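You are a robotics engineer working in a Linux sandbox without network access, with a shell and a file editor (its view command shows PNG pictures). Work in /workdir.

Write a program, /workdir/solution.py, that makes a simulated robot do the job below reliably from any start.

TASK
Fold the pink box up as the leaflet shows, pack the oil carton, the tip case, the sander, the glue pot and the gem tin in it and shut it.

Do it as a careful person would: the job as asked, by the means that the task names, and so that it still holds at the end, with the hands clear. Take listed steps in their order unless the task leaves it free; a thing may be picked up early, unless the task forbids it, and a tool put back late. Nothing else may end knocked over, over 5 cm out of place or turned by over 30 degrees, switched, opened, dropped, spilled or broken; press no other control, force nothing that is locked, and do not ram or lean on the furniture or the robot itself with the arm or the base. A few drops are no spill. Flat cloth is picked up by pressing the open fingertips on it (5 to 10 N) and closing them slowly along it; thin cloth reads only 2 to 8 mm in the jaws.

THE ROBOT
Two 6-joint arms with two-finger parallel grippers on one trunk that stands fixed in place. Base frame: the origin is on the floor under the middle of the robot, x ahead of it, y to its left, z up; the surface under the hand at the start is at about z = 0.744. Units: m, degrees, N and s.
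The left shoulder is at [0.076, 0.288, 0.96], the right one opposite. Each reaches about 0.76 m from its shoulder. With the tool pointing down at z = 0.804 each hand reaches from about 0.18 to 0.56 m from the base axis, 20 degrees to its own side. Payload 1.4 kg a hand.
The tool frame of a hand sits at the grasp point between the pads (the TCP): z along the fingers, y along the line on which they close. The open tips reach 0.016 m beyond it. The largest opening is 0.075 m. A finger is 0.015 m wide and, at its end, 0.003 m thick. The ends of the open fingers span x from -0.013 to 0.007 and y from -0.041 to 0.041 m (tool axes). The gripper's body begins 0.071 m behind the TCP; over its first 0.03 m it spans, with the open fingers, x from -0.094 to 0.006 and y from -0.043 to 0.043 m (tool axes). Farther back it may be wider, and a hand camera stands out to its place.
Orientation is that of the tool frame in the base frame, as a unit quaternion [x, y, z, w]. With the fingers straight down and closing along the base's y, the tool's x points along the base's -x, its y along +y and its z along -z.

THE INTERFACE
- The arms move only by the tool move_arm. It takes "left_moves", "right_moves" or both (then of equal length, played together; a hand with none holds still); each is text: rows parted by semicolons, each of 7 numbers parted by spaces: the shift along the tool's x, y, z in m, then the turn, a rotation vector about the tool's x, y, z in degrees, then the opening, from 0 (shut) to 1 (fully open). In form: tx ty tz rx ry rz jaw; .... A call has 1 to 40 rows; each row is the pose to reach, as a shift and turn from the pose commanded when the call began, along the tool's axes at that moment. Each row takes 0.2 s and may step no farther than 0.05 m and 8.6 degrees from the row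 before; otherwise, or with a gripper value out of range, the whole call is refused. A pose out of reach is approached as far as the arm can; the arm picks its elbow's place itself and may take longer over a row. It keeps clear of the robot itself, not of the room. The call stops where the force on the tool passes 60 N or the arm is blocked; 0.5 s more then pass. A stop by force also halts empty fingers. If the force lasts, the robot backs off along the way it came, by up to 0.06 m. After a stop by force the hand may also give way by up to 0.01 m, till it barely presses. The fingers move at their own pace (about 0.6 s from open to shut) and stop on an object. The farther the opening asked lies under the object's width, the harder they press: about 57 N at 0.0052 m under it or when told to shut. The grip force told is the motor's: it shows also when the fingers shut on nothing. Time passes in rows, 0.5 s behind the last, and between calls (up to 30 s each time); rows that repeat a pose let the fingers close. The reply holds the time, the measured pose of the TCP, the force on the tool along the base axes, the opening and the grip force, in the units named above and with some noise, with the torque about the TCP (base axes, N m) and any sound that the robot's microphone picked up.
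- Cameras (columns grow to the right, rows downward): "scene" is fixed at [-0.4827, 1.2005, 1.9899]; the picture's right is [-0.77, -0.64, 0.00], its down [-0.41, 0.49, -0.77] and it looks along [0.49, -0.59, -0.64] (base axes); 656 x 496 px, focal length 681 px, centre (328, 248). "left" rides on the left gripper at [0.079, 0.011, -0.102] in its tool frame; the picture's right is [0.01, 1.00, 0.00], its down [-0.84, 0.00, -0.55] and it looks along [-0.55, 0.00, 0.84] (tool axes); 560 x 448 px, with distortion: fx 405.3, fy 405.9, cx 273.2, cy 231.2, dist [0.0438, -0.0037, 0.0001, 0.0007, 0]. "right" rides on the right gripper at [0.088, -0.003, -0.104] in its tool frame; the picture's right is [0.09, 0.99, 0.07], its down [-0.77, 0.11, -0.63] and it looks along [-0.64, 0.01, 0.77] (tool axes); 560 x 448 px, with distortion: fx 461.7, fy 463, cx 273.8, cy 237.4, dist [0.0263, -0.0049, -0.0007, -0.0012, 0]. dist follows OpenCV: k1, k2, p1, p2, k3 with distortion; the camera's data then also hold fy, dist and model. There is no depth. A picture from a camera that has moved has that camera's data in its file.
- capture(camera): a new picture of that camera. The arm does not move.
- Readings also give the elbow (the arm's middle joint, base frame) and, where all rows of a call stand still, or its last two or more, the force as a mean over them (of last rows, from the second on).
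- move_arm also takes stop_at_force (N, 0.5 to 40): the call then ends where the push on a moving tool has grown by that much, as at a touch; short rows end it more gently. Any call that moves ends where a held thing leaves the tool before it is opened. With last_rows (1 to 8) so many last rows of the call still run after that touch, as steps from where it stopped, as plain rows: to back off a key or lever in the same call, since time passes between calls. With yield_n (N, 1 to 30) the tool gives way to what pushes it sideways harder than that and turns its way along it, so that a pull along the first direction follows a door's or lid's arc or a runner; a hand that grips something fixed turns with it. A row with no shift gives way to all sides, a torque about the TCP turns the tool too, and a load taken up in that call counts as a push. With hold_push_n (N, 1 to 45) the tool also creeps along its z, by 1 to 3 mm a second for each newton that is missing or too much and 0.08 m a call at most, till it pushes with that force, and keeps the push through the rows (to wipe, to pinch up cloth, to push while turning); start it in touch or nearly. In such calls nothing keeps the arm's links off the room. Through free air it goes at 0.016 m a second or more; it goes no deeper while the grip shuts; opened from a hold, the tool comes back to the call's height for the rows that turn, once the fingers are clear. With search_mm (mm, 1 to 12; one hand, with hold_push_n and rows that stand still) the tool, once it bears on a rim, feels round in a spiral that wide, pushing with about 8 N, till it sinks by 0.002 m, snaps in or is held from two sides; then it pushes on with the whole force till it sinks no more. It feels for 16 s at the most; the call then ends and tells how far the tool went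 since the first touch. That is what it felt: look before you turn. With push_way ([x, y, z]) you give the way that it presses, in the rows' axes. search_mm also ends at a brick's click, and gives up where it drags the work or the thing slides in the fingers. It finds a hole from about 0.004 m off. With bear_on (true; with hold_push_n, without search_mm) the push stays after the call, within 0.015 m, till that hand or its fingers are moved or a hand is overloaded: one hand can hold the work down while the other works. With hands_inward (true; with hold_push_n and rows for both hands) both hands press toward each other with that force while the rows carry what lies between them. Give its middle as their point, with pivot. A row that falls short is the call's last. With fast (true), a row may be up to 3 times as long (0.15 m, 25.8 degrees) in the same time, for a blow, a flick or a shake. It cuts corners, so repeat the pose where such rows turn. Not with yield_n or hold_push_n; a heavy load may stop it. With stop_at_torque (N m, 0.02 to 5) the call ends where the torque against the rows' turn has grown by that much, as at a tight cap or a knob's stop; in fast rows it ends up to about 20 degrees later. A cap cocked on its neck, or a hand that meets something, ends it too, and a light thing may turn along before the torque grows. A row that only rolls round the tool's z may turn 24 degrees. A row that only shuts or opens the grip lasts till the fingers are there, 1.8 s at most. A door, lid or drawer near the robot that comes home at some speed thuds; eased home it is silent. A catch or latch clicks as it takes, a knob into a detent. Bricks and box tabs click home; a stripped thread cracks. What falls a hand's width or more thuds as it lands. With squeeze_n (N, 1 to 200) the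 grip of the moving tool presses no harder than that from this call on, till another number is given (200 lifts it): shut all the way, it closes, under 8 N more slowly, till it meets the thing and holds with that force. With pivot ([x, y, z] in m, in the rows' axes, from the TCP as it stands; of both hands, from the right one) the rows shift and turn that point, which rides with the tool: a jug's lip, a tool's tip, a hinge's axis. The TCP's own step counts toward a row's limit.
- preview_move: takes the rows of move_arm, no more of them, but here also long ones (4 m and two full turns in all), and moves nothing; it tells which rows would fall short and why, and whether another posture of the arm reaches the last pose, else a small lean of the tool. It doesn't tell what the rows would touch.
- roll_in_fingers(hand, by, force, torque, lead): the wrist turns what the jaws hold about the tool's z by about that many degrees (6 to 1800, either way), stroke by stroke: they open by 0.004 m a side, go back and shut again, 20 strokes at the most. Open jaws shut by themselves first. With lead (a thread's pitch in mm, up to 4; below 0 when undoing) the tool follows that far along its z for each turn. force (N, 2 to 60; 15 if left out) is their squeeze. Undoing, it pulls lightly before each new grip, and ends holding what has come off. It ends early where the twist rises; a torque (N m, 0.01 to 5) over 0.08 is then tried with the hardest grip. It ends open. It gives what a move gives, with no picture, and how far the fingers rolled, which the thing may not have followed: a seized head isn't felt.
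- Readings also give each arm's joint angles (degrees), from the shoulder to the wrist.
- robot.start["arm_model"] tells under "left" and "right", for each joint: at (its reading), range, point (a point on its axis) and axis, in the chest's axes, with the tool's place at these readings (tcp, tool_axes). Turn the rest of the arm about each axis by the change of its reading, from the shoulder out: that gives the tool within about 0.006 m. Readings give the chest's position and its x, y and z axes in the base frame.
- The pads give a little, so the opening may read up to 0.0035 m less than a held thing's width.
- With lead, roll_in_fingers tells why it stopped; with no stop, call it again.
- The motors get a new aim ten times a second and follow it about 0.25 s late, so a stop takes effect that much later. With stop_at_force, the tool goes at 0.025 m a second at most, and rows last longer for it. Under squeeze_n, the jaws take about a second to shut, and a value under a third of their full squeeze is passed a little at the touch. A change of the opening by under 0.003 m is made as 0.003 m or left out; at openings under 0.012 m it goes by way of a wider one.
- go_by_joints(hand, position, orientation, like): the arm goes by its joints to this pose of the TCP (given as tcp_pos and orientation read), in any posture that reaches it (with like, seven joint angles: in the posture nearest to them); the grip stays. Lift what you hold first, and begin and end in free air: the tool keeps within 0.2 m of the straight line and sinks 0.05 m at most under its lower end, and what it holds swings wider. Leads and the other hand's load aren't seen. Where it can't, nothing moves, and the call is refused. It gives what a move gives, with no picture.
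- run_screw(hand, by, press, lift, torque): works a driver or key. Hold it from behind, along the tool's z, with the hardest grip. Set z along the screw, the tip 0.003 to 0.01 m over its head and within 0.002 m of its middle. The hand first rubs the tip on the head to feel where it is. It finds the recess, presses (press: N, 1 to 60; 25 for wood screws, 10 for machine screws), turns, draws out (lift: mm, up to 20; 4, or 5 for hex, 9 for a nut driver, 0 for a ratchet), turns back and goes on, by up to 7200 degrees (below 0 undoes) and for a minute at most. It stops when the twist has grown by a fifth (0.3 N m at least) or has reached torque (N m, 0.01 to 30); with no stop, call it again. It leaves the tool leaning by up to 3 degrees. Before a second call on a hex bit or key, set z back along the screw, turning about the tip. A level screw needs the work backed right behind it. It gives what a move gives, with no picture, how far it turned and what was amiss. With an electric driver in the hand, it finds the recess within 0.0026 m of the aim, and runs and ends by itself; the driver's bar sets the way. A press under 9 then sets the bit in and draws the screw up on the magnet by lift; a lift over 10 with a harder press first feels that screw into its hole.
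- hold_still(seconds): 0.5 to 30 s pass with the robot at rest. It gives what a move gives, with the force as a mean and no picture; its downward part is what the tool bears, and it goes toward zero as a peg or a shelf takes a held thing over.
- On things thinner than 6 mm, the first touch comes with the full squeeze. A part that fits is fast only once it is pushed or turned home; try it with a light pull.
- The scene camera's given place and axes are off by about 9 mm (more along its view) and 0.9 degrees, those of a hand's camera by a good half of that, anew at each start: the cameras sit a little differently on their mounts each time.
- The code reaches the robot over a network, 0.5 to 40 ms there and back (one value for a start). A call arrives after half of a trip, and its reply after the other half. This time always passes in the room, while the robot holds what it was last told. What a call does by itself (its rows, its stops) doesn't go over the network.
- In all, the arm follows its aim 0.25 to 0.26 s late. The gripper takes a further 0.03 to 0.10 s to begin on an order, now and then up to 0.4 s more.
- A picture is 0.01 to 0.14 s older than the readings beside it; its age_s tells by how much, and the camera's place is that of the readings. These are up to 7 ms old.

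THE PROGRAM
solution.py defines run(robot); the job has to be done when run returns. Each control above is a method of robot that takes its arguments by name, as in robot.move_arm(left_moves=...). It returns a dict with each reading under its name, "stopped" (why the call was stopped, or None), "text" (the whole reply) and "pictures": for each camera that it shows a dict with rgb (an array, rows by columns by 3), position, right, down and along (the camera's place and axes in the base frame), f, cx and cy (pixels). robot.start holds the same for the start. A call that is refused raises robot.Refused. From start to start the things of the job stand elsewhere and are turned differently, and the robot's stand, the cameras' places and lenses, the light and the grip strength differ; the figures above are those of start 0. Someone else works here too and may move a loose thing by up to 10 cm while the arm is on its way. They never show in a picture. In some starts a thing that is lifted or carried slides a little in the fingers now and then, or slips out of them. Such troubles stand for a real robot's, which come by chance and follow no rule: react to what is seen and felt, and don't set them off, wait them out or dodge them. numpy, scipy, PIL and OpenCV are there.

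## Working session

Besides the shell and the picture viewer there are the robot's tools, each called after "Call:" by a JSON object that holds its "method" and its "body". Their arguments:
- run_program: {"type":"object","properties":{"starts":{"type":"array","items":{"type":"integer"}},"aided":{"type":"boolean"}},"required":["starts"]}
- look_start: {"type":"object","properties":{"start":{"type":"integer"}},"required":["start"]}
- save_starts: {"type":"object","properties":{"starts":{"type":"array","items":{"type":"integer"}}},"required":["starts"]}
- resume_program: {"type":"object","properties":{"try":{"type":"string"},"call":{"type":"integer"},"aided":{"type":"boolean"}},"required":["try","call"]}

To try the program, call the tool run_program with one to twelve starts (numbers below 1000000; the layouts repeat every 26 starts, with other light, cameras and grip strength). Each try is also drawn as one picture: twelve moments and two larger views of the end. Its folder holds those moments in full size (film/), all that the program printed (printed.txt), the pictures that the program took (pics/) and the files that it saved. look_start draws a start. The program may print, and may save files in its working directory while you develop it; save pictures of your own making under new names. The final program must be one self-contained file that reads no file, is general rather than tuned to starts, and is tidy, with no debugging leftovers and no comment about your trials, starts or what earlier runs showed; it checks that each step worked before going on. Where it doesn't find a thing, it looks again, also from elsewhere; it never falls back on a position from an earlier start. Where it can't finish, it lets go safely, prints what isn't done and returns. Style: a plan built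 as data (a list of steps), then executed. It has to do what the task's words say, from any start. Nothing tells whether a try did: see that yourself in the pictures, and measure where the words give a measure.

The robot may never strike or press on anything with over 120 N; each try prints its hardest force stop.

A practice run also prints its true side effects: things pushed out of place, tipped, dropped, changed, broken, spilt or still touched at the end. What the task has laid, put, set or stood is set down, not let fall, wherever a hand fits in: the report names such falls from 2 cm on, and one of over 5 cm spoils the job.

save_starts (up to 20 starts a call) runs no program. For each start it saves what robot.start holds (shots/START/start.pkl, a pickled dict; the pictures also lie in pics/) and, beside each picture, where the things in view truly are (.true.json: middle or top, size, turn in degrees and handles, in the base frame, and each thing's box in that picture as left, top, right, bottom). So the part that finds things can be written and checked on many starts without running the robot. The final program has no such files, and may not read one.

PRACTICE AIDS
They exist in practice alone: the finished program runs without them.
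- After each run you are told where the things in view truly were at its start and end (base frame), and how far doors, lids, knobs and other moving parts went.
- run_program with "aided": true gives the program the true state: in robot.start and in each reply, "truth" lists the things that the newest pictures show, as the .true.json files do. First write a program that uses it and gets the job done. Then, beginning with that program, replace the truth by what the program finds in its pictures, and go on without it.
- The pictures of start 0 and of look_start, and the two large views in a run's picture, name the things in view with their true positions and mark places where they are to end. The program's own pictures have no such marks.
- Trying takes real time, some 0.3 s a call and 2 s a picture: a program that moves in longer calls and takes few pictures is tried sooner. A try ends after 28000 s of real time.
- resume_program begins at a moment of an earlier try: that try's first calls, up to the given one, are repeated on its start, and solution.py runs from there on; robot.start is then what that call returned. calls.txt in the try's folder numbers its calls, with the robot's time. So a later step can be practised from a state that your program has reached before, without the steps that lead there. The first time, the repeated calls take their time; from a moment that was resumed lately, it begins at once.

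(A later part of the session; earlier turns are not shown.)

View /workdir/tmp/a.png

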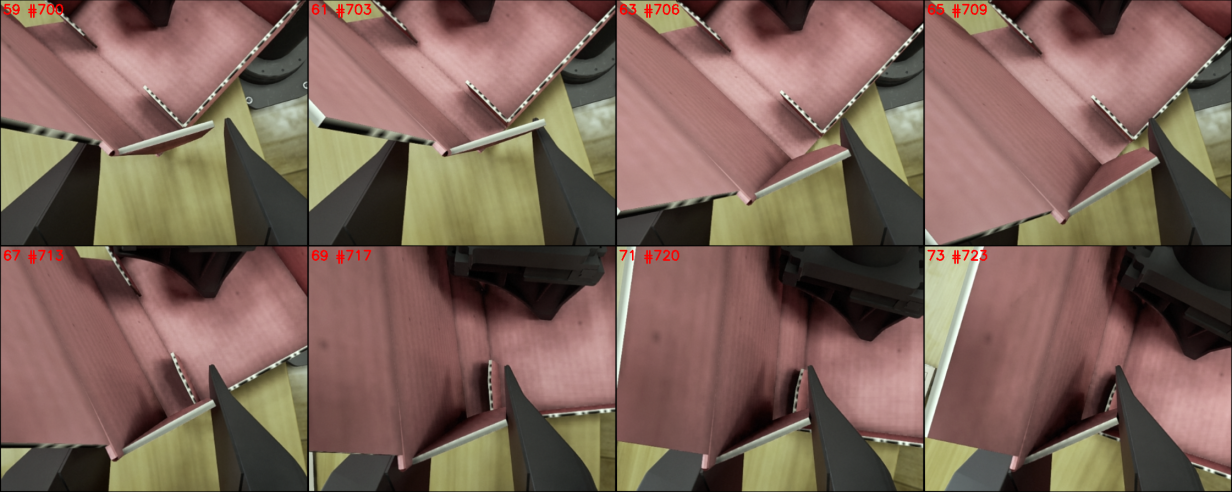

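```bash
cd /workdir && wc -l src/* && cat src/k_fold.py
```

```text
   66 src/a_head.py
  109 src/b_arm.py
  190 src/c_rig.py
  136 src/d_box.py
  146 src/e_plan.py
  107 src/f_view.py
  168 src/g_eyes.py
  166 src/h_find.py
  198 src/i_strokes.py
  134 src/j_job.py
  300 src/k_fold.py
  118 src/l_pack.py
   73 src/m_shut.py
   46 src/z_run.py
 1957 total


MIDDLE = [(u, v, 0) for u in (-40, 0, 40) for v in (-60, -30, 0, 30, 60)]  # places to pin the floor


def survey(job, _):
    """Find the blank and what stands around it, and learn the cameras' errors from its outline."""
    eyes, planner = job.eyes, job.planner
    views = [eyes.take("scene")]
    planner.obstacles |= find_leaflet(views, TABLE) or {}
    for swing, x in ((-20, 0.42), (-60, 0.5)):
        views += job.pictures([(x, 0.15, TABLE), (x, -0.2, TABLE)], swing, 65)
    blank = find_blank(views, TABLE)
    if not blank:
        raise Failed("no blank in sight")
    job.box = blank
    for shots in (((0, 60), (35, 75), (-35, 75)), ((45, 50), (-45, 50))):
        close = [view for shot in shots for view in job.pictures([job.box.origin] * 2, *shot)]
        if not job.adopt(*eyes.fit(close, job.box, reaches=(40, 30, 20, 12, 8, 5, 3, 3))):
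            raise Failed("the blank's outline is unclear")
        eyes.learn_levels(close, job.box)
        views += close
    for hand in HANDS:
        eyes.see_fingertips(hand, [view for view in views if view.camera == hand])
    job.look()
    for view in views:
        eyes.seat(view, eyes.known[eyes.errors(view.camera)])
        eyes.tint(view)
    board, leaflet = find_board(views, planner.table), find_leaflet(views[::3][:3], planner.table)
    if not board or not leaflet:
        raise Failed("board or leaflet not in sight")
    planner.obstacles = {"board": board, **leaflet, **find_towel(views, job.box)}
    job.front = job.box.rim[:, 0].min()
    return True


def catch_side(job, side):
    """Catch a flat side's edge with a fingertip and prise it up. Each stroke lets the next get deeper under it."""
    def rows(tilt, push):
        return [Row((-58, 50), tilt, 45), Row((-58, 13), tilt, 45), Row((-58, 0), tilt, 45, (0, -3.5)),
                Row((-50, 0), tilt, 45, (1, -0.7)), Row((-46, 0), tilt, 45, (2.5, -0.7)),
                Row((-46, 0), tilt, 45, (5, -2)), Row((-46, 0), tilt, 45, (push, -4)),
                *(Row((-46, rise), tilt, 45, (push, 0)) for rise in (11, 18, 25, 32)),
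                Row((-39, 24), tilt, 45), Row((-68, 34), 25, 45)]

    def draft(box, hand):
        stroke = across(hand, box, name, rows(8, 16) + rows(22, 15), (), (-20, -10, 0, 10, 20))
        hold = pinning(OTHER[hand], box, len(stroke.aims), 26, np.outer((-60, -40, -20, 10), PANELS[name].way))
        hold.aims = [replace(pin, force=pin.force - 0.5 * (1 - Z) * aim.force) for pin, aim in zip(hold.aims, stroke.aims)]
        return [box] * len(stroke.aims), [stroke, hold]

    name = side + " side"
    if job.box.angles[name] > 20:
        return True
    with job.holding(draft, (0.37, 0.07, 0)) as (hand, way, hold):
        planned = job.box
        for _ in range(4):
            part = slice(0, 13) if job.box.angles[name] < 2 else slice(13, 26)
            aims = [aim.carried(planned, job.box) for aim in way[part]]
            job.rig.move({hand: aims[:3]}, 0.06)
            level = (job.rig.where(hand) - aims[2].at) * Z
            job.rig.move({hand: [replace(aim, at=aim.at + level) for aim in aims[3:]], OTHER[hand]: hold[part][3:]}, rows=3)
            job.glance(name)
            if job.box.angles[name] > 20:
                break
    job.look(name)
    return job.box.angles[name] > 20


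def sweep_side(job, name):
    """Push a raised side well past upright and keep it there, so that it springs back to upright."""
    def arc(angle, push=0, radius=36.5):
        place, normal = riding([angle], [radius], 4)
        return Row(place, 30, 0, push * normal)

    def draft(box, hand):
        rows = [Row((-66, 60), 30), Row((-62, 6), 30), arc(15), *(arc(angle, 5) for angle in (45, 70, 90, 110, 130)),
                arc(148, 15), *(arc(angle, 0, 38.5) for angle in (135, 110, 90, 70)), Row((-25, 90), 30)]
        boxes = [box.folded({name: angle}) for angle in [box.angles[name]] * 4 + [70, 90, 110, 130, 148, 135, 110, 90, 85, 85]]
        return boxes, [across(hand, box, name, rows, (), range(-30, 31, 10)),
                       pinning(OTHER[hand], box, len(rows), 20, np.outer((10, -20, -50), PANELS[name].way))]

    with job.holding(draft, (0.37, 0.07, 0)) as (hand, way, _):
        job.rig.move({hand: way[:9]}, 0.06)
        job.rig.wait(8)
        job.rig.move({hand: way[9:]})
    job.box = job.box.folded({name: 85})


def fold_side(job, name):
    ears = [ear for ear in PANELS if PANELS[ear].parent == name]
    if catch_side(job, name.split()[0]):
        sweep_side(job, name)
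        job.box = job.box.folded(dict.fromkeys(ears, -12))
        job.look(name, *ears)
    return job.box.angles[name] > 76


def swung(box, name, angles, leans):
    """States of the box with a tab at these angles, and the lid leaning forward by so much more."""
    return [box.folded({name: angle}).nudged([0, 0, 0, 0.65 * lean, 0.35 * lean], BACK) for angle, lean in zip(angles, leans)]


def roll_tab(job, name, peak, station, leans=(0, 0)):
    """Take a tab by its faces and turn it about its crease; the lid may lean at the peak and at the end."""
    now, rest = job.box.angles[name], 0.58 * peak + 2
    angles = [now] * 2 + [*np.linspace(now, peak, 5), (peak + rest) / 2] + [rest] * 3
    leans = [0, 0, *np.linspace(0, leans[0], 5), np.mean(leans)] + [leans[1]] * 3

    def draft(box, hand):
        boxes = swung(box, name, angles, leans)
        return boxes, [gripping(hand, boxes, tab_grip(name), [0.45] * 2 + [0] * 7 + [0.4] * 2),
                       pinning(OTHER[hand], box, len(boxes), 15, MIDDLE)]

    with job.holding(draft, station) as (hand, way, _):
        job.rig.move({hand: way[:3]}, rows=4)
        job.expect(hand, 0.001, 0.0035, "the fingers missed the " + name)
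        job.rig.move({hand: way[3:7]}, 0.06, 4)
        job.rig.wait(peak / 16)
        job.rig.move({hand: way[7:]}, rows=3)
    job.box = job.box.folded({name: rest})


def crimp_tab(job, name, draft, seconds, station):
    """Pinch a half-folded tab flat on its parent, so that it springs back to square."""
    with job.holding(draft, station) as (hand, way, _):
        job.rig.move({hand: way[:3]}, 0.06)
        job.rig.move({hand: way[3:-5]}, 0.06, 2 * seconds)
        job.rig.move({hand: replace(way[-5], jaw=0)}, rows=4 + 5 * seconds)
        both = 0.0033 < job.rig.gap(hand) < 0.007
        job.rig.move({hand: way[-4:]}, rows=2)
    job.box = job.box.folded({name: 90} if both else {})
    job.look(*[name] * (not both))
    return both


def fold_ear(job, name):
    rows = [(12, 14, 0, 0), (12, 14, 0, 0), (0, 12, 1, 0), (0, 6, 1.5, 0), (0, 4, 1.8, 0),
            (0, 0, 0.8, 0), (0, 2, 0, 0), (0, 3, 0, 0), (5, 12, 0, 0), (5, 12, 0, 0)]

    def draft(box, hand):
        now = min(box.angles[name], 80)
        boxes = [box.folded({name: angle, PANELS[name].parent: side}) for angle, side in zip(
            (now, now, (now + 95) / 2, 95, 125, 150, 140, 110, 80, 80), [85] * 6 + [92] * 4)]
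        return boxes, [crimping(hand, boxes, tab_grip(name), rows), pinning(OTHER[hand], box, len(rows), 15, MIDDLE)]

    if job.box.angles[name] < 28:
        roll_tab(job, name, 65, (0.38, 0.07, 0))
        job.look()
    return crimp_tab(job, name, draft, 1 + ("back" in name), (0.38, 0.07, 0))


def fold_wing(job, name):
    """The lid is floppy: the finger behind it leans it forward, so that it can't slip away from the other."""
    rows = [(12, 10, 0, 36), (12, 10, 0, 36), (-2, 8, 0, 36), (0, 0.1, 0, 36), (0, 0.1, 0.7, 34), (0, 0.1, 1.7, 32),
            (0, 0.1, 3.5, 26), (0, 1, 6, 14), (0, 0, 4, 0), (0, 2, 0, 0), (0, 3, 0, 0), (5, 12, 0, 0), (5, 12, 0, 0)]
    leans = np.array([0, 0, 0, 0.85, 0.95, 1, 0.9, 0.7, 0.5, 0.3, 0.1, 0, 0]) * LEAN.pop(0)
    sign = SIGN[name.split()[0]]

    def draft(box, hand):
        now, sunk = min(box.angles[name], 80), max(94 - sum(box.angles[crease] for crease in BACK), 0)
        boxes = swung(box, name, (now, now, now, now, now / 2 + 43, 86, 103, 125, 150, 140, 110, 94, 94),
                      np.r_[leans[:3], leans[3:] + sunk])
        return boxes, [crimping(hand, boxes, Grip(name, [(190, sign * 117, 0)], -125 * sign, 35), rows),
                       pinning(OTHER[hand], box, len(rows), 18, [(40, 0, 0), (15, 0, 0), (-10, 0, 0), (30, -30 * sign, 0)])]

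    if job.box.angles[name] < 50:
        roll_tab(job, name, 106, (0.38, 0.08, 5 * sign), (0, 14))
        job.look(*BACK)
    return crimp_tab(job, name, draft, 4, (0.36, 0.1, 20 * sign))


def front_draft(rows, box, hand):
    """One hand clamps a side while the other works across the front wall."""
    boxes = [box] * 3 + [box.folded(dict.fromkeys(LOCKED, 90))] * (len(rows) - 3)
    return boxes, [across(hand, box, "front wall", rows, FRONT + FRONT_EARS, range(-45, 46, 15), (-15, 0, 15), (-0.02, 0, 0.02)),
                   clamping(OTHER[hand], boxes, side_grip(OTHER[hand], (10, 0)), 15)]


def raise_front(job):
    """Tip the box by its side to get a fingertip under the front's edge, then sweep that up."""
    def edge(angle, push, depth, tilt):
        return Row(riding([angle], [102.5], 0)[0] + [2 + depth * np.tan(np.radians(tilt)), -depth], tilt, 45, (push, 0))

    rows = [Row((-118, 70), 18, 45), Row((-116, 3), 18, 45), Row((-100, 1), 18, 45, (1, 0)), Row((-95, 1), 18, 45, (3, 0)),
            edge(12, 6, 18, 18), edge(20, 7, 18, 18), edge(30, 7, 18, 18), edge(45, 4, 18, 18), edge(60, 3, 18, 15),
            edge(75, 2, 20, 15), edge(88, 2, 24, 15), edge(60, 0, 24, 15), edge(35, 0, 15, 15), Row((-100, 100), 15, 45)]
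    with job.holding(partial(front_draft, rows), (0.47, 0.08, 0)) as (hand, way, hold):
        job.rig.move({OTHER[hand]: hold[3].shifted(0.04 * Z)}, 0.06)
        job.rig.move({hand: way[:4]}, 0.06, 3)
        job.rig.move({OTHER[hand]: hold[3]}, 0.06)
        job.rig.move({hand: way[4:]}, 0.06, 3)
    job.box = job.box.folded({"front wall": 42})


def lock_front(job):
    """Roll the inner wall over the ears, then pinch and rock the double wall till its tabs click."""
    now = [job.box.angles[name] for name in FRONT]

    def inner(angles, tilt, gap, push, inward=0, off=1.5):
        angles = [angles[0], *np.maximum(angles[1:], now[1:])]
        place, normal = riding(angles, [48, 6.7, 31], off)
        return Row(place - [3 * (sum(angles) < 170), 0], tilt, gap, push * normal + [inward, 0], 1)

    def pinch(tilt, gap=0, push=0, place=(3, 27)):
        return Row(place, tilt, gap, (0, -push), 1)

    first = inner(now, 20, 0, 0, off=20)
    rolling = [replace(first, place=first.place + [-15, 50]), first, inner(now, 20, 0, 1), inner((65, 2, 2), 20, 0, 2),
               inner((85, 5, 5), 20, 0, 3), inner((91, 14, 12), 20, 0, 5), inner((91, 30, 14), 20, 20, 5),
               inner((91, 50, 12), 20, 40, 4), inner((91, 70, 12), 15, 55, 5, 2), inner((91, 90, 12), 10, 55, 6, 2),
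               inner((91, 100, 22), 5, 55, 8, 3)]
    rows = rolling + [pinch(0, place=(10, 27)), pinch(0, place=(5, 27)),
                      pinch(14), pinch(0, push=3), pinch(-18, push=3), pinch(0, 22), pinch(14, 22),
                      pinch(0, 75), pinch(0, 75, place=(3, 90))]
    rig, clicks = job.rig, job.rig.clicks
    with job.holding(partial(front_draft, rows), (0.47, 0.08, 0)) as (hand, way, _):
        extra = 0
        for aim in way[:len(rolling)]:
            extra *= 0.7
            for _ in range(8):
                rig.move({hand: replace(aim, force=aim.force - extra * Z)}, 0.06, 3)
                lag = (rig.where(hand) - aim.at)[2]
                if aim.force[2] > -3.9 or lag < 0.004:
                    break
                extra = min(extra + 400 * lag, 18)
        rig.move({hand: way[-9:-7]}, 0.06, 8)
        for _ in range(5):
            rig.move({hand: way[-7:-2]}, 0.06, 7)
            if rig.clicks > clicks:
                rig.move({hand: way[-7:-2] * 3}, 0.06, 7)  # more rocking squares the wall's top
                break
        rig.move({hand: way[-2:]}, rows=3)
    return rig.clicks > clicks


def fold_front(job, name):
    if job.box.angles[name] < 25:
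        raise_front(job)
        job.look(name)
    if job.box.angles[name] >= 25 and lock_front(job):
        job.achieved.add(name)
        job.box = job.box.folded(dict.fromkeys(LOCKED, 90))
    job.look(*FRONT * (name not in job.achieved))
    return name in job.achieved


def raise_back(job):
    """Lift the tray to get fingertips under a wing, and carry the back wall and the lid up on them."""
    def draft(box, hand):
        lifted = replace(box, origin=box.origin + 0.07 * Z)
        states = [(18, 0), (18, 0), (35, 10), (60, 10), (88, 12), (91, 25), (91, 38), (75, 35), (50, 25), (50, 25)]
        boxes = [box] * 4 + [lifted] * 3 + [box.folded({"back wall": wall, "lid": lid}) for wall, lid in states]
        hold = clamping(OTHER[hand], boxes, front_grip(OTHER[hand]), 12)
        hold.aims[4:8] = [aim.shifted(0) for aim in hold.aims[4:8]]
        stroke = sweeping(hand, [lifted] * 4 + boxes[4:], hand + " wing", [(u, SIGN[hand] * 100, 0) for u in (230, 200)],
                          [0] * 7 + [1, 2, 4, 2, 2, 4, 3, 0, 0, 0], [0.035] * 6 + [0.03] + [0] * 10)
        for k in (0, 1, 2, 3, 4, -1):
            stroke.aims[k] = backed(stroke.aims[k], 0.07)
        return boxes, [stroke, hold]

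    with job.holding(draft, (0.35, 0.1, 0)) as (hand, way, hold):
        job.rig.move({hand: way[4:14], OTHER[hand]: hold[4:14]}, rows=4)
        job.rig.wait(4)
        job.rig.move({hand: way[14:]}, rows=4)
    job.box = job.box.folded({"back wall": 46, "lid": 22})


def crease_lid(job):
    """Take a wing by its edge and bend the lid with it, so that the lid stays upright."""
    def draft(box, hand):
        states = [(55, 40), (55, 65), (52, 88), (50, 48), (50, 48), (50, 48)]
        boxes = [box] * 3 + [box.folded({"back wall": wall, "lid": lid}) for wall, lid in states]
        grip = Grip(hand + " wing", [(u, SIGN[hand] * 105, 0) for u in (215, 235, 195)], -90 * SIGN[hand], touches=("lid",))
        return boxes, [gripping(hand, boxes, grip, [0.6] * 2 + [0] * 5 + [0.4] * 2),
                       clamping(OTHER[hand], boxes, front_grip(OTHER[hand]), 8)]

    with job.holding(draft, (0.37, 0.1, 0)) as (hand, way, _):
        job.rig.move({hand: way[:3]}, rows=4)
        job.expect(hand, 0.001, 0.0035, "the fingers missed the wing")
        job.rig.move({hand: way[3:6]}, 0.06, 4)
        job.rig.wait(4)
        job.rig.move({hand: way[6:]}, rows=3)
    job.box = job.box.folded({"back wall": 49, "lid": 44})


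def fold_back(job, name):
    if job.box.angles[name] < 25:
        raise_back(job)
        job.look(name, "lid")
    if job.box.angles[name] >= 25:
        crease_lid(job)
        job.look(name, "lid")
    return job.box.angles[name] + job.box.angles["lid"] > 78


def fold_flap(job, name):
    roll_tab(job, name, 115, (0.39, 0.1, 5), (-40, 0))
    job.look(*BACK, name)
    return job.box.angles[name] > 45
```

```bash
cd /workdir && cat src/i_strokes.py src/j_job.py src/z_run.py
```

```text
LEANS = np.array([(azimuth, tilt) for tilt in (0, 10, 20, 30, 38, 45, 52, 58, 65, 72)
                  for azimuth in np.linspace(-180, 180, min(1 + tilt // 2, 18), endpoint=False)])
FRONT = ("front wall", "wall top", "inner wall")
BACK = ("back wall", "lid")
FRONT_EARS = ("left front ear", "right front ear")
LOCKED = FRONT + FRONT_EARS + ("left side", "right side")


def leaning(lean, yaw):
    """Tool axes for an index into LEANS and a turn about the upright."""
    azimuth, tilt = LEANS[lean].T
    return attitude(azimuth, tilt, yaw - azimuth)


def backed(aim, distance=0.055):
    return aim.shifted(-distance * aim.axes[..., 2])


@dataclass
class Grip:
    """Places (flat coordinates, mm) at which to take a panel by its faces, and the fingers' headings in it."""

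    panel: str
    spots: list
    way: float
    spread: float = 40
    touches: tuple = ()

    def candidates(self):
        spot, turn, flip = grid(range(len(self.spots)), np.arange(-self.spread, self.spread + 1, 10), (1, -1))
        z, y = rot(Z, self.way + turn) @ X, np.outer(flip, Z)
        return np.array(self.spots)[spot] / 1000, np.stack([np.cross(y, z), y, z], -1), (turn / 80) ** 2 + 0.03 * spot


def side_grip(side, places=(0, 15, -15)):
    return Grip(side + " side", [(u, SIGN[side] * 119, 0) for u in places], -90 * SIGN[side],
                touches=(side + " front ear", side + " back ear"))


def front_grip(hand):
    return Grip("front wall", [(-103, SIGN[hand] * v, 3) for v in (52, 30, 0)], 0, 60, FRONT + FRONT_EARS)


def tab_grip(name):
    if name == "flap":
        return Grip(name, [(281, v, 0) for v in (0, 30, -30, 55, -55)], 180, 70, ("lid",))
    sign = SIGN[name.split()[0]]
    if "wing" in name:
        return Grip(name, [(230, sign * 117, 0)], -140 * sign, 50, ("lid",))
    return Grip(name, [(114 * PANELS[name].way[0], sign * 124, 0)], -90 * sign)


def gripping(hand, boxes, grip, jaws):
    """The fingers ride with a panel; they come and leave along themselves."""
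    flat, local, cost = grip.candidates()
    aims = [Aim(box.place(grip.panel, flat), box.frame(grip.panel)[0] @ local, jaw) for box, jaw in zip(boxes, jaws)]
    for end in (0, -1):
        aims[end] = backed(aims[end]) if aims[end].jaw else aims[end]
    return Stroke(hand, aims, cost, (grip.panel, *grip.touches))


def clamping(hand, boxes, grip, weight):
    """Hold the box by a wall and bear down on it."""
    stroke = gripping(hand, boxes, grip, [0.45] * 2 + [0] * (len(boxes) - 2))
    stroke.aims[3:] = [replace(aim, force=-weight * Z) for aim in stroke.aims[3:]]
    return stroke


def pinning(hand, box, count, weight, spots, panel="floor"):
    """Press down on a level panel with shut fingertips."""
    spot, lean, yaw = grid(range(len(spots)), range(len(LEANS)), range(-180, 180, 30))
    aim = Aim(box.place(panel, np.array(spots) / 1000)[spot] + CARD / 2 * Z, leaning(lean, yaw), 0, -weight * Z)
    aims = [aim.shifted(0.07 * Z), aim.shifted(0.012 * Z), replace(aim, force=-3 * Z)] + [aim] * (count - 3)
    below = [name for name in PANELS if box.frame(name)[0][2, 2] > 0.96 or panel == "lid"]
    return Stroke(hand, aims, 0.3 * (LEANS[lean, 1] / 100) ** 2, tuple(below))


def sliding(hand, boxes):
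    """Open fingertips press on the flat blank and take it along."""
    azimuth, tilt, roll = grid(range(-180, 180, 10), (0, 10, 20, 30, 45), (0, 180))
    aims = [Aim(box.place("floor", [0.04, 0, CARD / 2]), attitude(azimuth + box.turn, tilt, roll), 1, -12 * Z) for box in boxes]
    for k, height in ((0, 0.07), (1, 0.012), (-2, 0.012), (-1, 0.07)):
        aims[k] = aims[k].shifted(height * Z)
    return Stroke(hand, aims, (tilt / 100) ** 2, tuple(PANELS))


def sweeping(hand, boxes, panel, spots, forces, gaps, turns=(0,), touches=()):
    """Shut fingers push on a panel's outer face, or stay a gap off it."""
    spot, lean, yaw, turn = grid(range(len(spots)), range(len(LEANS)), range(-180, 180, 20), turns)
    flat, outline, (x, z, radius) = np.array(spots)[spot] / 1000, PANELS[panel].outline, Arm.FINGER.T
    balls = np.vstack([np.c_[x, side * (radius - 0.001), z] for side in (1, -1)]) - TIP
    aims, worst = [], 0
    for share, box, force, gap in zip(np.linspace(0, 1, len(boxes)), boxes, forces, gaps):
        frame, axes = box.frame(panel)[0], leaning(lean, yaw + share * turn)
        local = balls @ np.swapaxes(axes, 1, 2) @ frame + flat[:, None]
        over = ((local > outline.min(0) - 0.002) & (local < outline.max(0) + 0.002))[..., :2].all(-1)
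        off = np.where(over, local[..., 2] + np.tile(radius, 2), 0).max(1) + CARD / 2
        aims.append(Aim(box.place(panel, flat - np.outer(off + gap, Z)), axes, 0, force * frame[:, 2]))
        worst = np.maximum(worst, off)
    return Stroke(hand, aims, (worst / 0.04) ** 2 + abs(turn) / 600 + 0.03 * spot, (panel, *touches))


def crimping(hand, boxes, grip, rows):
    """Open fingers astride a tab's parent push the tab over, then pinch both together.

    Each row: the room (mm) left to the tab and to the parent (none for the pinch), the push,
    and the turn by which the finger behind the parent leads."""
    name, panel, (flat, local, cost) = grip.panel, PANELS[grip.panel], grip.candidates()
    flat = flat - np.outer((flat - panel.crease) @ panel.way, panel.way)
    z = np.arange(16, -44, -2)
    edges = (np.r_[np.c_[0 * z + 6, 0 * z, z], np.c_[0.82 * z - 21, 0 * z, z]] / 1000 - TIP) @ np.swapaxes(local, 1, 2)
    along, extent = (edges + flat[:, None]) @ panel.hinge, panel.outline @ panel.hinge
    lead, aims = np.where((along > extent.min()) & (along < extent.max()), edges @ panel.way, 1).min(1), []
    for box, (room, slack, push, turn) in zip(boxes, rows):
        frame, turned = box.frame(panel.parent)[0], rot(panel.hinge, -turn)
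        inward, up = riding([box.angles[name]], [0.032], room / 1000 + CARD / 2)[0]
        gap = (up + CARD / 2 + slack / 1000) / turned[2, 2] if slack else 0
        at = flat - inward * panel.way + (up if gap else CARD) * Z - (np.outer(lead, panel.way) + gap / 2 * Z) @ turned.T
        halfway = frame @ unrotvec(rotvec(frame.T @ boxes[-5].frame(panel.parent)[0]) / 2)  # spares the wrist
        aims.append(Aim(box.place(panel.parent, at), halfway @ turned @ local, (gap or 0.022) / OPENING, -push * frame @ panel.way))
    aims[0], aims[-1] = backed(aims[0]), backed(aims[-1])
    return Stroke(hand, aims, cost, (name, panel.parent))


def riding(angles, lengths, off=1.5):
    """Side view of a chain of folded panels: the place behind its end, and the way that folds it further."""
    totals = np.radians(np.cumsum(angles))
    normal = np.array([np.sin(totals[-1]), np.cos(totals[-1])])
    return np.array([-np.cos(totals), np.sin(totals)]) @ lengths - off * normal, normal


@dataclass
class Row:
    """A fingertip's place (mm) and push (N), inward and up from one of the floor's creases."""

    place: tuple
    tilt: float
    gap: float = 0
    push: tuple = (0, 0)
    finger: int = -1  # -1 for the outer one, 1 for the inner


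def across(hand, box, name, rows, touches, leans, yaws=(0,), places=(0,)):
    """The hand works square to one of the floor's creases, with the jaws opening across it."""
    along, lean, yaw, flip = grid(places, leans, yaws, (90, -90))
    frame, aims = rot(Z, box.turn + heading(-PANELS[name].way)), []
    for row in rows:
        axes = frame @ rot(Z, yaw) @ rot(Y, -row.tilt) @ rot(X, lean) @ rot(Z, flip) @ DOWN
        at = box.place("floor", PANELS[name].crease) + np.outer(along, frame[:, 1]) + frame[:, ::2] @ row.place / 1000
        inner = axes[..., 1] * np.sign(axes[..., 1] @ frame[:, 0])[:, None]
        aims.append(Aim(at - inner * row.finger * row.gap / 2000, axes, row.gap / 1000 / OPENING, frame[:, ::2] @ row.push))
    return Stroke(hand, aims, (lean / max(leans) / 2) ** 2 + (yaw / 40) ** 2 + (along / 0.08) ** 2, (name, "floor", *touches))


def picking(hand, good):
    """Open fingers come down astride a thing. From their first place the camera sees it."""
    choices = (range(0, 360, 20), (0,), (0,)) if good.round else ((0, 180), range(-12, 13, 6), (0, -12, 12))
    turn, roll, along, aside, lean = grid(*choices, (0, -4, 4), range(-20, 31, 10))
    frame, local = rot(Z, good.turn + turn), np.c_[along, aside, 9 + abs(roll) / 3 + abs(lean) / 10] / 1000
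    aim = Aim(good.origin + np.einsum("nij,nj->ni", frame, local), frame @ rot(X, roll) @ rot(Y, lean) @ DOWN,
              (good.width + 0.019) / OPENING, point=TIP - [0.001, 0, 0.006])
    aims = [replace(aim.shifted(aim.axes @ [0.025, 0, -0.07]), jaw=1), aim.shifted(0.04 * Z), aim.shifted(0.022 * Z), aim]
    return Stroke(hand, aims, (lean / 100) ** 2 + (roll / 14) ** 2 + (along / 45) ** 2 + (aside / 15) ** 2, ("board", "floor"))


def packing(hand, good, box, slots):
    """Pick a thing up, lift it over the walls and lower it into one of these slots."""
    pick = picking(hand, good)
    index, slot, flip, tilt = grid(range(len(pick.cost)), range(len(slots)), (0, 180), (0, -10, 10))
    aims, frame = [aim.pick(index) for aim in pick.aims], rot(Z, box.turn)
    grasp = aims[-1]
    turn = rot(Z, flip - heading(grasp.axes[..., 1].T))
    held = np.einsum("nij,nj->ni", turn, grasp.at - good.origin) * (1 - X)
    laid = Aim(box.place("floor", slots[slot] + held), frame @ turn @ grasp.axes @ rot(Y, tilt),
               (good.width + 0.012) / OPENING, point=grasp.point)
    aims += [backed(grasp, 0.085), laid.shifted(0.08 * Z), laid.shifted(0.025 * Z), laid]
    return replace(pick, aims=aims, cost=pick.cost[index] + (tilt / 18) ** 2)


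def raking(hand, name, good, by):
    """Shut fingertips come down behind a thing and draw it along."""
    azimuth, tilt, roll = grid(range(-60, 61, 10), range(10, 61, 5), range(-90, 91, 15))
    behind = ((good.origin - good.corners) @ unit(by)).max() + 0.026
    aim = Aim(good.origin - behind * unit(by) + 0.008 * Z, attitude(heading(-by) + azimuth, tilt, roll))
    end = aim.shifted(by + 0.008 * unit(by))
    return Stroke(hand, [backed(aim.shifted(0.03 * Z), 0.04), aim.shifted(0.02 * Z), aim, end, end.shifted(0.05 * Z)],
                  (tilt / 60) ** 2 + (azimuth / 150) ** 2, ("board", name))


def viewing(hand, mount, target, azimuth, count=1, dip=60):
    """The hand's camera looks down at a target, toward an azimuth if it can."""
    lean, yaw, distance = grid(range(len(LEANS)), range(-180, 180, 20), (0.3, 0.35, 0.4))
    axes = leaning(lean, yaw)
    sight = axes @ mount[1] @ unit(Z - 0.15 * Y)
    cost = ((sight - attitude(azimuth, 90 - dip)[:, 2]) ** 2).sum(1) + abs(distance - 0.35)
    return Stroke(hand, [Aim(target - sight * distance[:, None], axes, 1, point=mount[0])] * count, cost, margin=0.04)


class Job:
    """What is known of the work, and the doings that all steps share."""

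    def __init__(self, robot):
        self.rig = Rig(robot)
        self.eyes, self.planner = Eyes(self.rig), Planner(self.rig)
        self.box = Box(np.array([0.4, 0.15, TABLE]), 0)  # where to look first
        self.front = None  # the table reaches at least this near to the robot
        self.goods = {}  # where each thing to pack was last seen
        self.packed = {}  # where each packed thing lies, in the box's own axes
        self.achieved = set()

    @property
    def loose(self):
        """The creases that are bent, and not locked by the front wall's tabs."""
        locked = LOCKED if "front wall" in self.achieved else ()
        return [name for name, angle in self.box.angles.items() if abs(angle) > 3 and name not in locked]

    def choose(self, boxes, strokes):
        """Cost, route and ways of the best pair of candidates that the robot's own check allows."""
        for cost, ways in islice(self.planner.ranking(boxes, strokes), 7):
            route, price = self.planner.route({h: way[0] for h, way in ways.items()}, boxes[0])
            if price < 2 and self.rig.allows(route, ways):
                return cost, route, ways
        return np.inf, None, None

    def engage(self, choice):
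        """Bring the hands to the beginnings of the chosen ways."""
        _, route, ways = choice
        if not ways:
            raise Failed("the hands find no room")
        self.rig.travel(route, {h: way[0] for h, way in ways.items()})
        return next(iter(ways)), *ways.values()

    def cheapest(self, drafts):
        return min((self.choose(*draft) for draft in drafts), key=lambda choice: choice[0])

    def viewer(self, hand, target, count=1, swing=0, dip=60):
        return viewing(hand, self.eyes.mount[hand], target, swing - 50 * SIGN[hand], count, dip)

    def pictures(self, targets, swing=0, dip=60):
        self.engage(self.choose([self.box], [self.viewer(h, target, 1, swing, dip) for h, target in zip(HANDS, targets)]))
        return [self.eyes.take(camera) for camera in Eyes.CAMERAS]

    def adopt(self, box, share):
        if share > Eyes.ENOUGH:
            self.box, self.planner.table = box, box.origin[2] - CARD / 2
        return share > Eyes.ENOUGH

    def look(self, *creases):
        """Find the box's place and the angles of these creases, from elsewhere if need be."""
        views, middles = [], [self.box.place(name, PANELS[name].outline.mean(0)) for name in creases]
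        for swing in (0, 30, -30):
            views += self.pictures([np.mean([self.box.rim.mean(0), *middles * 3], 0)] * 2, swing)
            box = self.eyes.search(views, self.box, creases)
            if self.adopt(*self.eyes.fit(views, box, sorted({*creases, *self.loose}))):
                return
        raise Failed("the box is not to be made out")

    def glance(self, *creases):
        """Follow a small shift of the box and the folding of these creases, with the hands where they are."""
        views, box = [self.eyes.take(camera) for camera in Eyes.CAMERAS], self.box
        for name in creases:
            box = self.eyes.scan(views, box, name)
        if not self.adopt(*self.eyes.fit(views, box, sorted({*creases, *self.loose}), (20, 12, 8, 5, 3))):
            raise Failed("the box is not where it was")
        if np.abs(self.box.rim - box.rim).max() > 0.04:
            raise Failed("the box has moved")

    def stand(self, draft, station):
        """Choose how to do a move. If it can't be done well here, first shift the box toward the station."""
        choice = self.cheapest(draft(self.box, h) for h in HANDS)
        least, goal = choice[0] - 0.5, None
        for count, box in enumerate(self.planner.stations(self.box, station, self.front) if least > 0.5 else ()):
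            cost = self.cheapest(draft(box, h) for h in HANDS)[0]
            if cost < least:
                least, goal = cost, box
            if least < 0.6 + 0.1 * count:
                break
        if goal:
            self.shift(goal)
            return self.cheapest(draft(self.box, h) for h in HANDS)
        return choice

    def shift(self, goal):
        """Move the box: by a side if one stands, else with fingertips on its floor."""
        path = self.planner.path(self.box, goal, self.front)[0]
        boxes = [path[0]] * 2 + path + [path[-1]] * 2
        strokes = [gripping(h, boxes, side_grip(side), [0.45] * 2 + [0] * len(path) + [0.45] * 2)
                   for h in HANDS for side in HANDS if self.box.angles[side + " side"] > 60]
        hand, way, _ = self.engage(self.cheapest(
            (boxes, [stroke, self.viewer(OTHER[stroke.hand], self.box.origin, len(boxes))])
            for stroke in strokes or [sliding(h, boxes) for h in HANDS]))
        self.rig.move({hand: way[1:3]}, rows=4)
        self.rig.move({hand: [aim.shifted(0.004 * Z) if strokes else aim for aim in way[2:-2]]}, 0.06)
        self.rig.move({hand: way[-3:]}, rows=3)
        self.box = goal
        self.look()

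    @contextmanager
    def holding(self, draft, station):
        """One hand holds the box while the other does a move. Gives that hand, its way and the holder's.

        The draft makes the box's states and both hands' strokes from a box and the working hand."""
        hand, way, hold = self.engage(self.stand(draft, station))
        planned = self.box
        self.rig.move({OTHER[hand]: hold[1:4]}, 0.06, 4)
        self.glance()
        way, hold = ([aim.carried(planned, self.box) for aim in aims] for aims in (way, hold))
        yield hand, way, hold
        self.rig.move({OTHER[hand]: hold[2::-1]}, rows=3)

    def let_go(self):
        """Open what grips and draw both hands back along their fingers."""
        rig = self.rig
        rig.relax()
        rig.squeeze, top = 200, self.box.rim[:, 2].max() + 0.03
        opened = {h: replace(aim, jaw=min(1, aim.jaw + 0.25)) for h, aim in rig.aim.items()}
        with suppress(Failed):
            rig.move(opened, rows=3)
            rig.move({h: backed(aim, 0.06 * (aim.at[2] < top)) for h, aim in opened.items()})
        rig.relax()

    def expect(self, hand, least, most, complaint):
        if not least < self.rig.gap(hand) < most:
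            raise Failed(complaint)

    def recover(self, subject):
        self.let_go()
        with suppress(Failed):
            if self.front is not None:
                self.look(*{subject} & set(PANELS))


@dataclass
class Step:
    """An attempt on a subject; it is repeated until it reports that it has worked."""

    title: str
    attempt: callable
    subject: str
    tries: int = 4


PLAN = [
    Step("find the", survey, "blank"),
    *(Step("prise up the side on the", catch_side, side, 6) for side in HANDS[::-1]),
    *(Step("fold up the", fold_side, f"{side} side") for side in HANDS),
    *(Step("fold in the", fold_ear, f"{side} {end} ear") for side in HANDS[::-1] for end in ("front", "back")),
    Step("fold and lock the", fold_front, "front wall"),
    Step("raise the", fold_back, "back wall"),
    *(Step("fold in the", fold_wing, f"{side} wing") for side in HANDS),
    Step("fold in the", fold_flap, "flap"),
    *(Step("pack the", pack, name, 12) for name in GOODS),
    Step("shut the", shut_lid, "lid"),
]


def carry_out(job, step):
    for _ in range(step.tries):
        try:
            if step.subject in job.achieved or step.attempt(job, step.subject):
                job.achieved.add(step.subject)
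                return True
        except (Failed, job.rig.robot.Refused) as trouble:
            print(f"{step.subject}: {trouble}")
            job.recover(step.subject)
    return False


def run(robot):
    job = Job(robot)
    for number, step in enumerate(PLAN):
        if not carry_out(job, step):
            job.let_go()
            print("Not done:", "; ".join(f"{step.title} {step.subject}" for step in PLAN[number:]))
            return
    print("The box is folded, packed and shut.")
```

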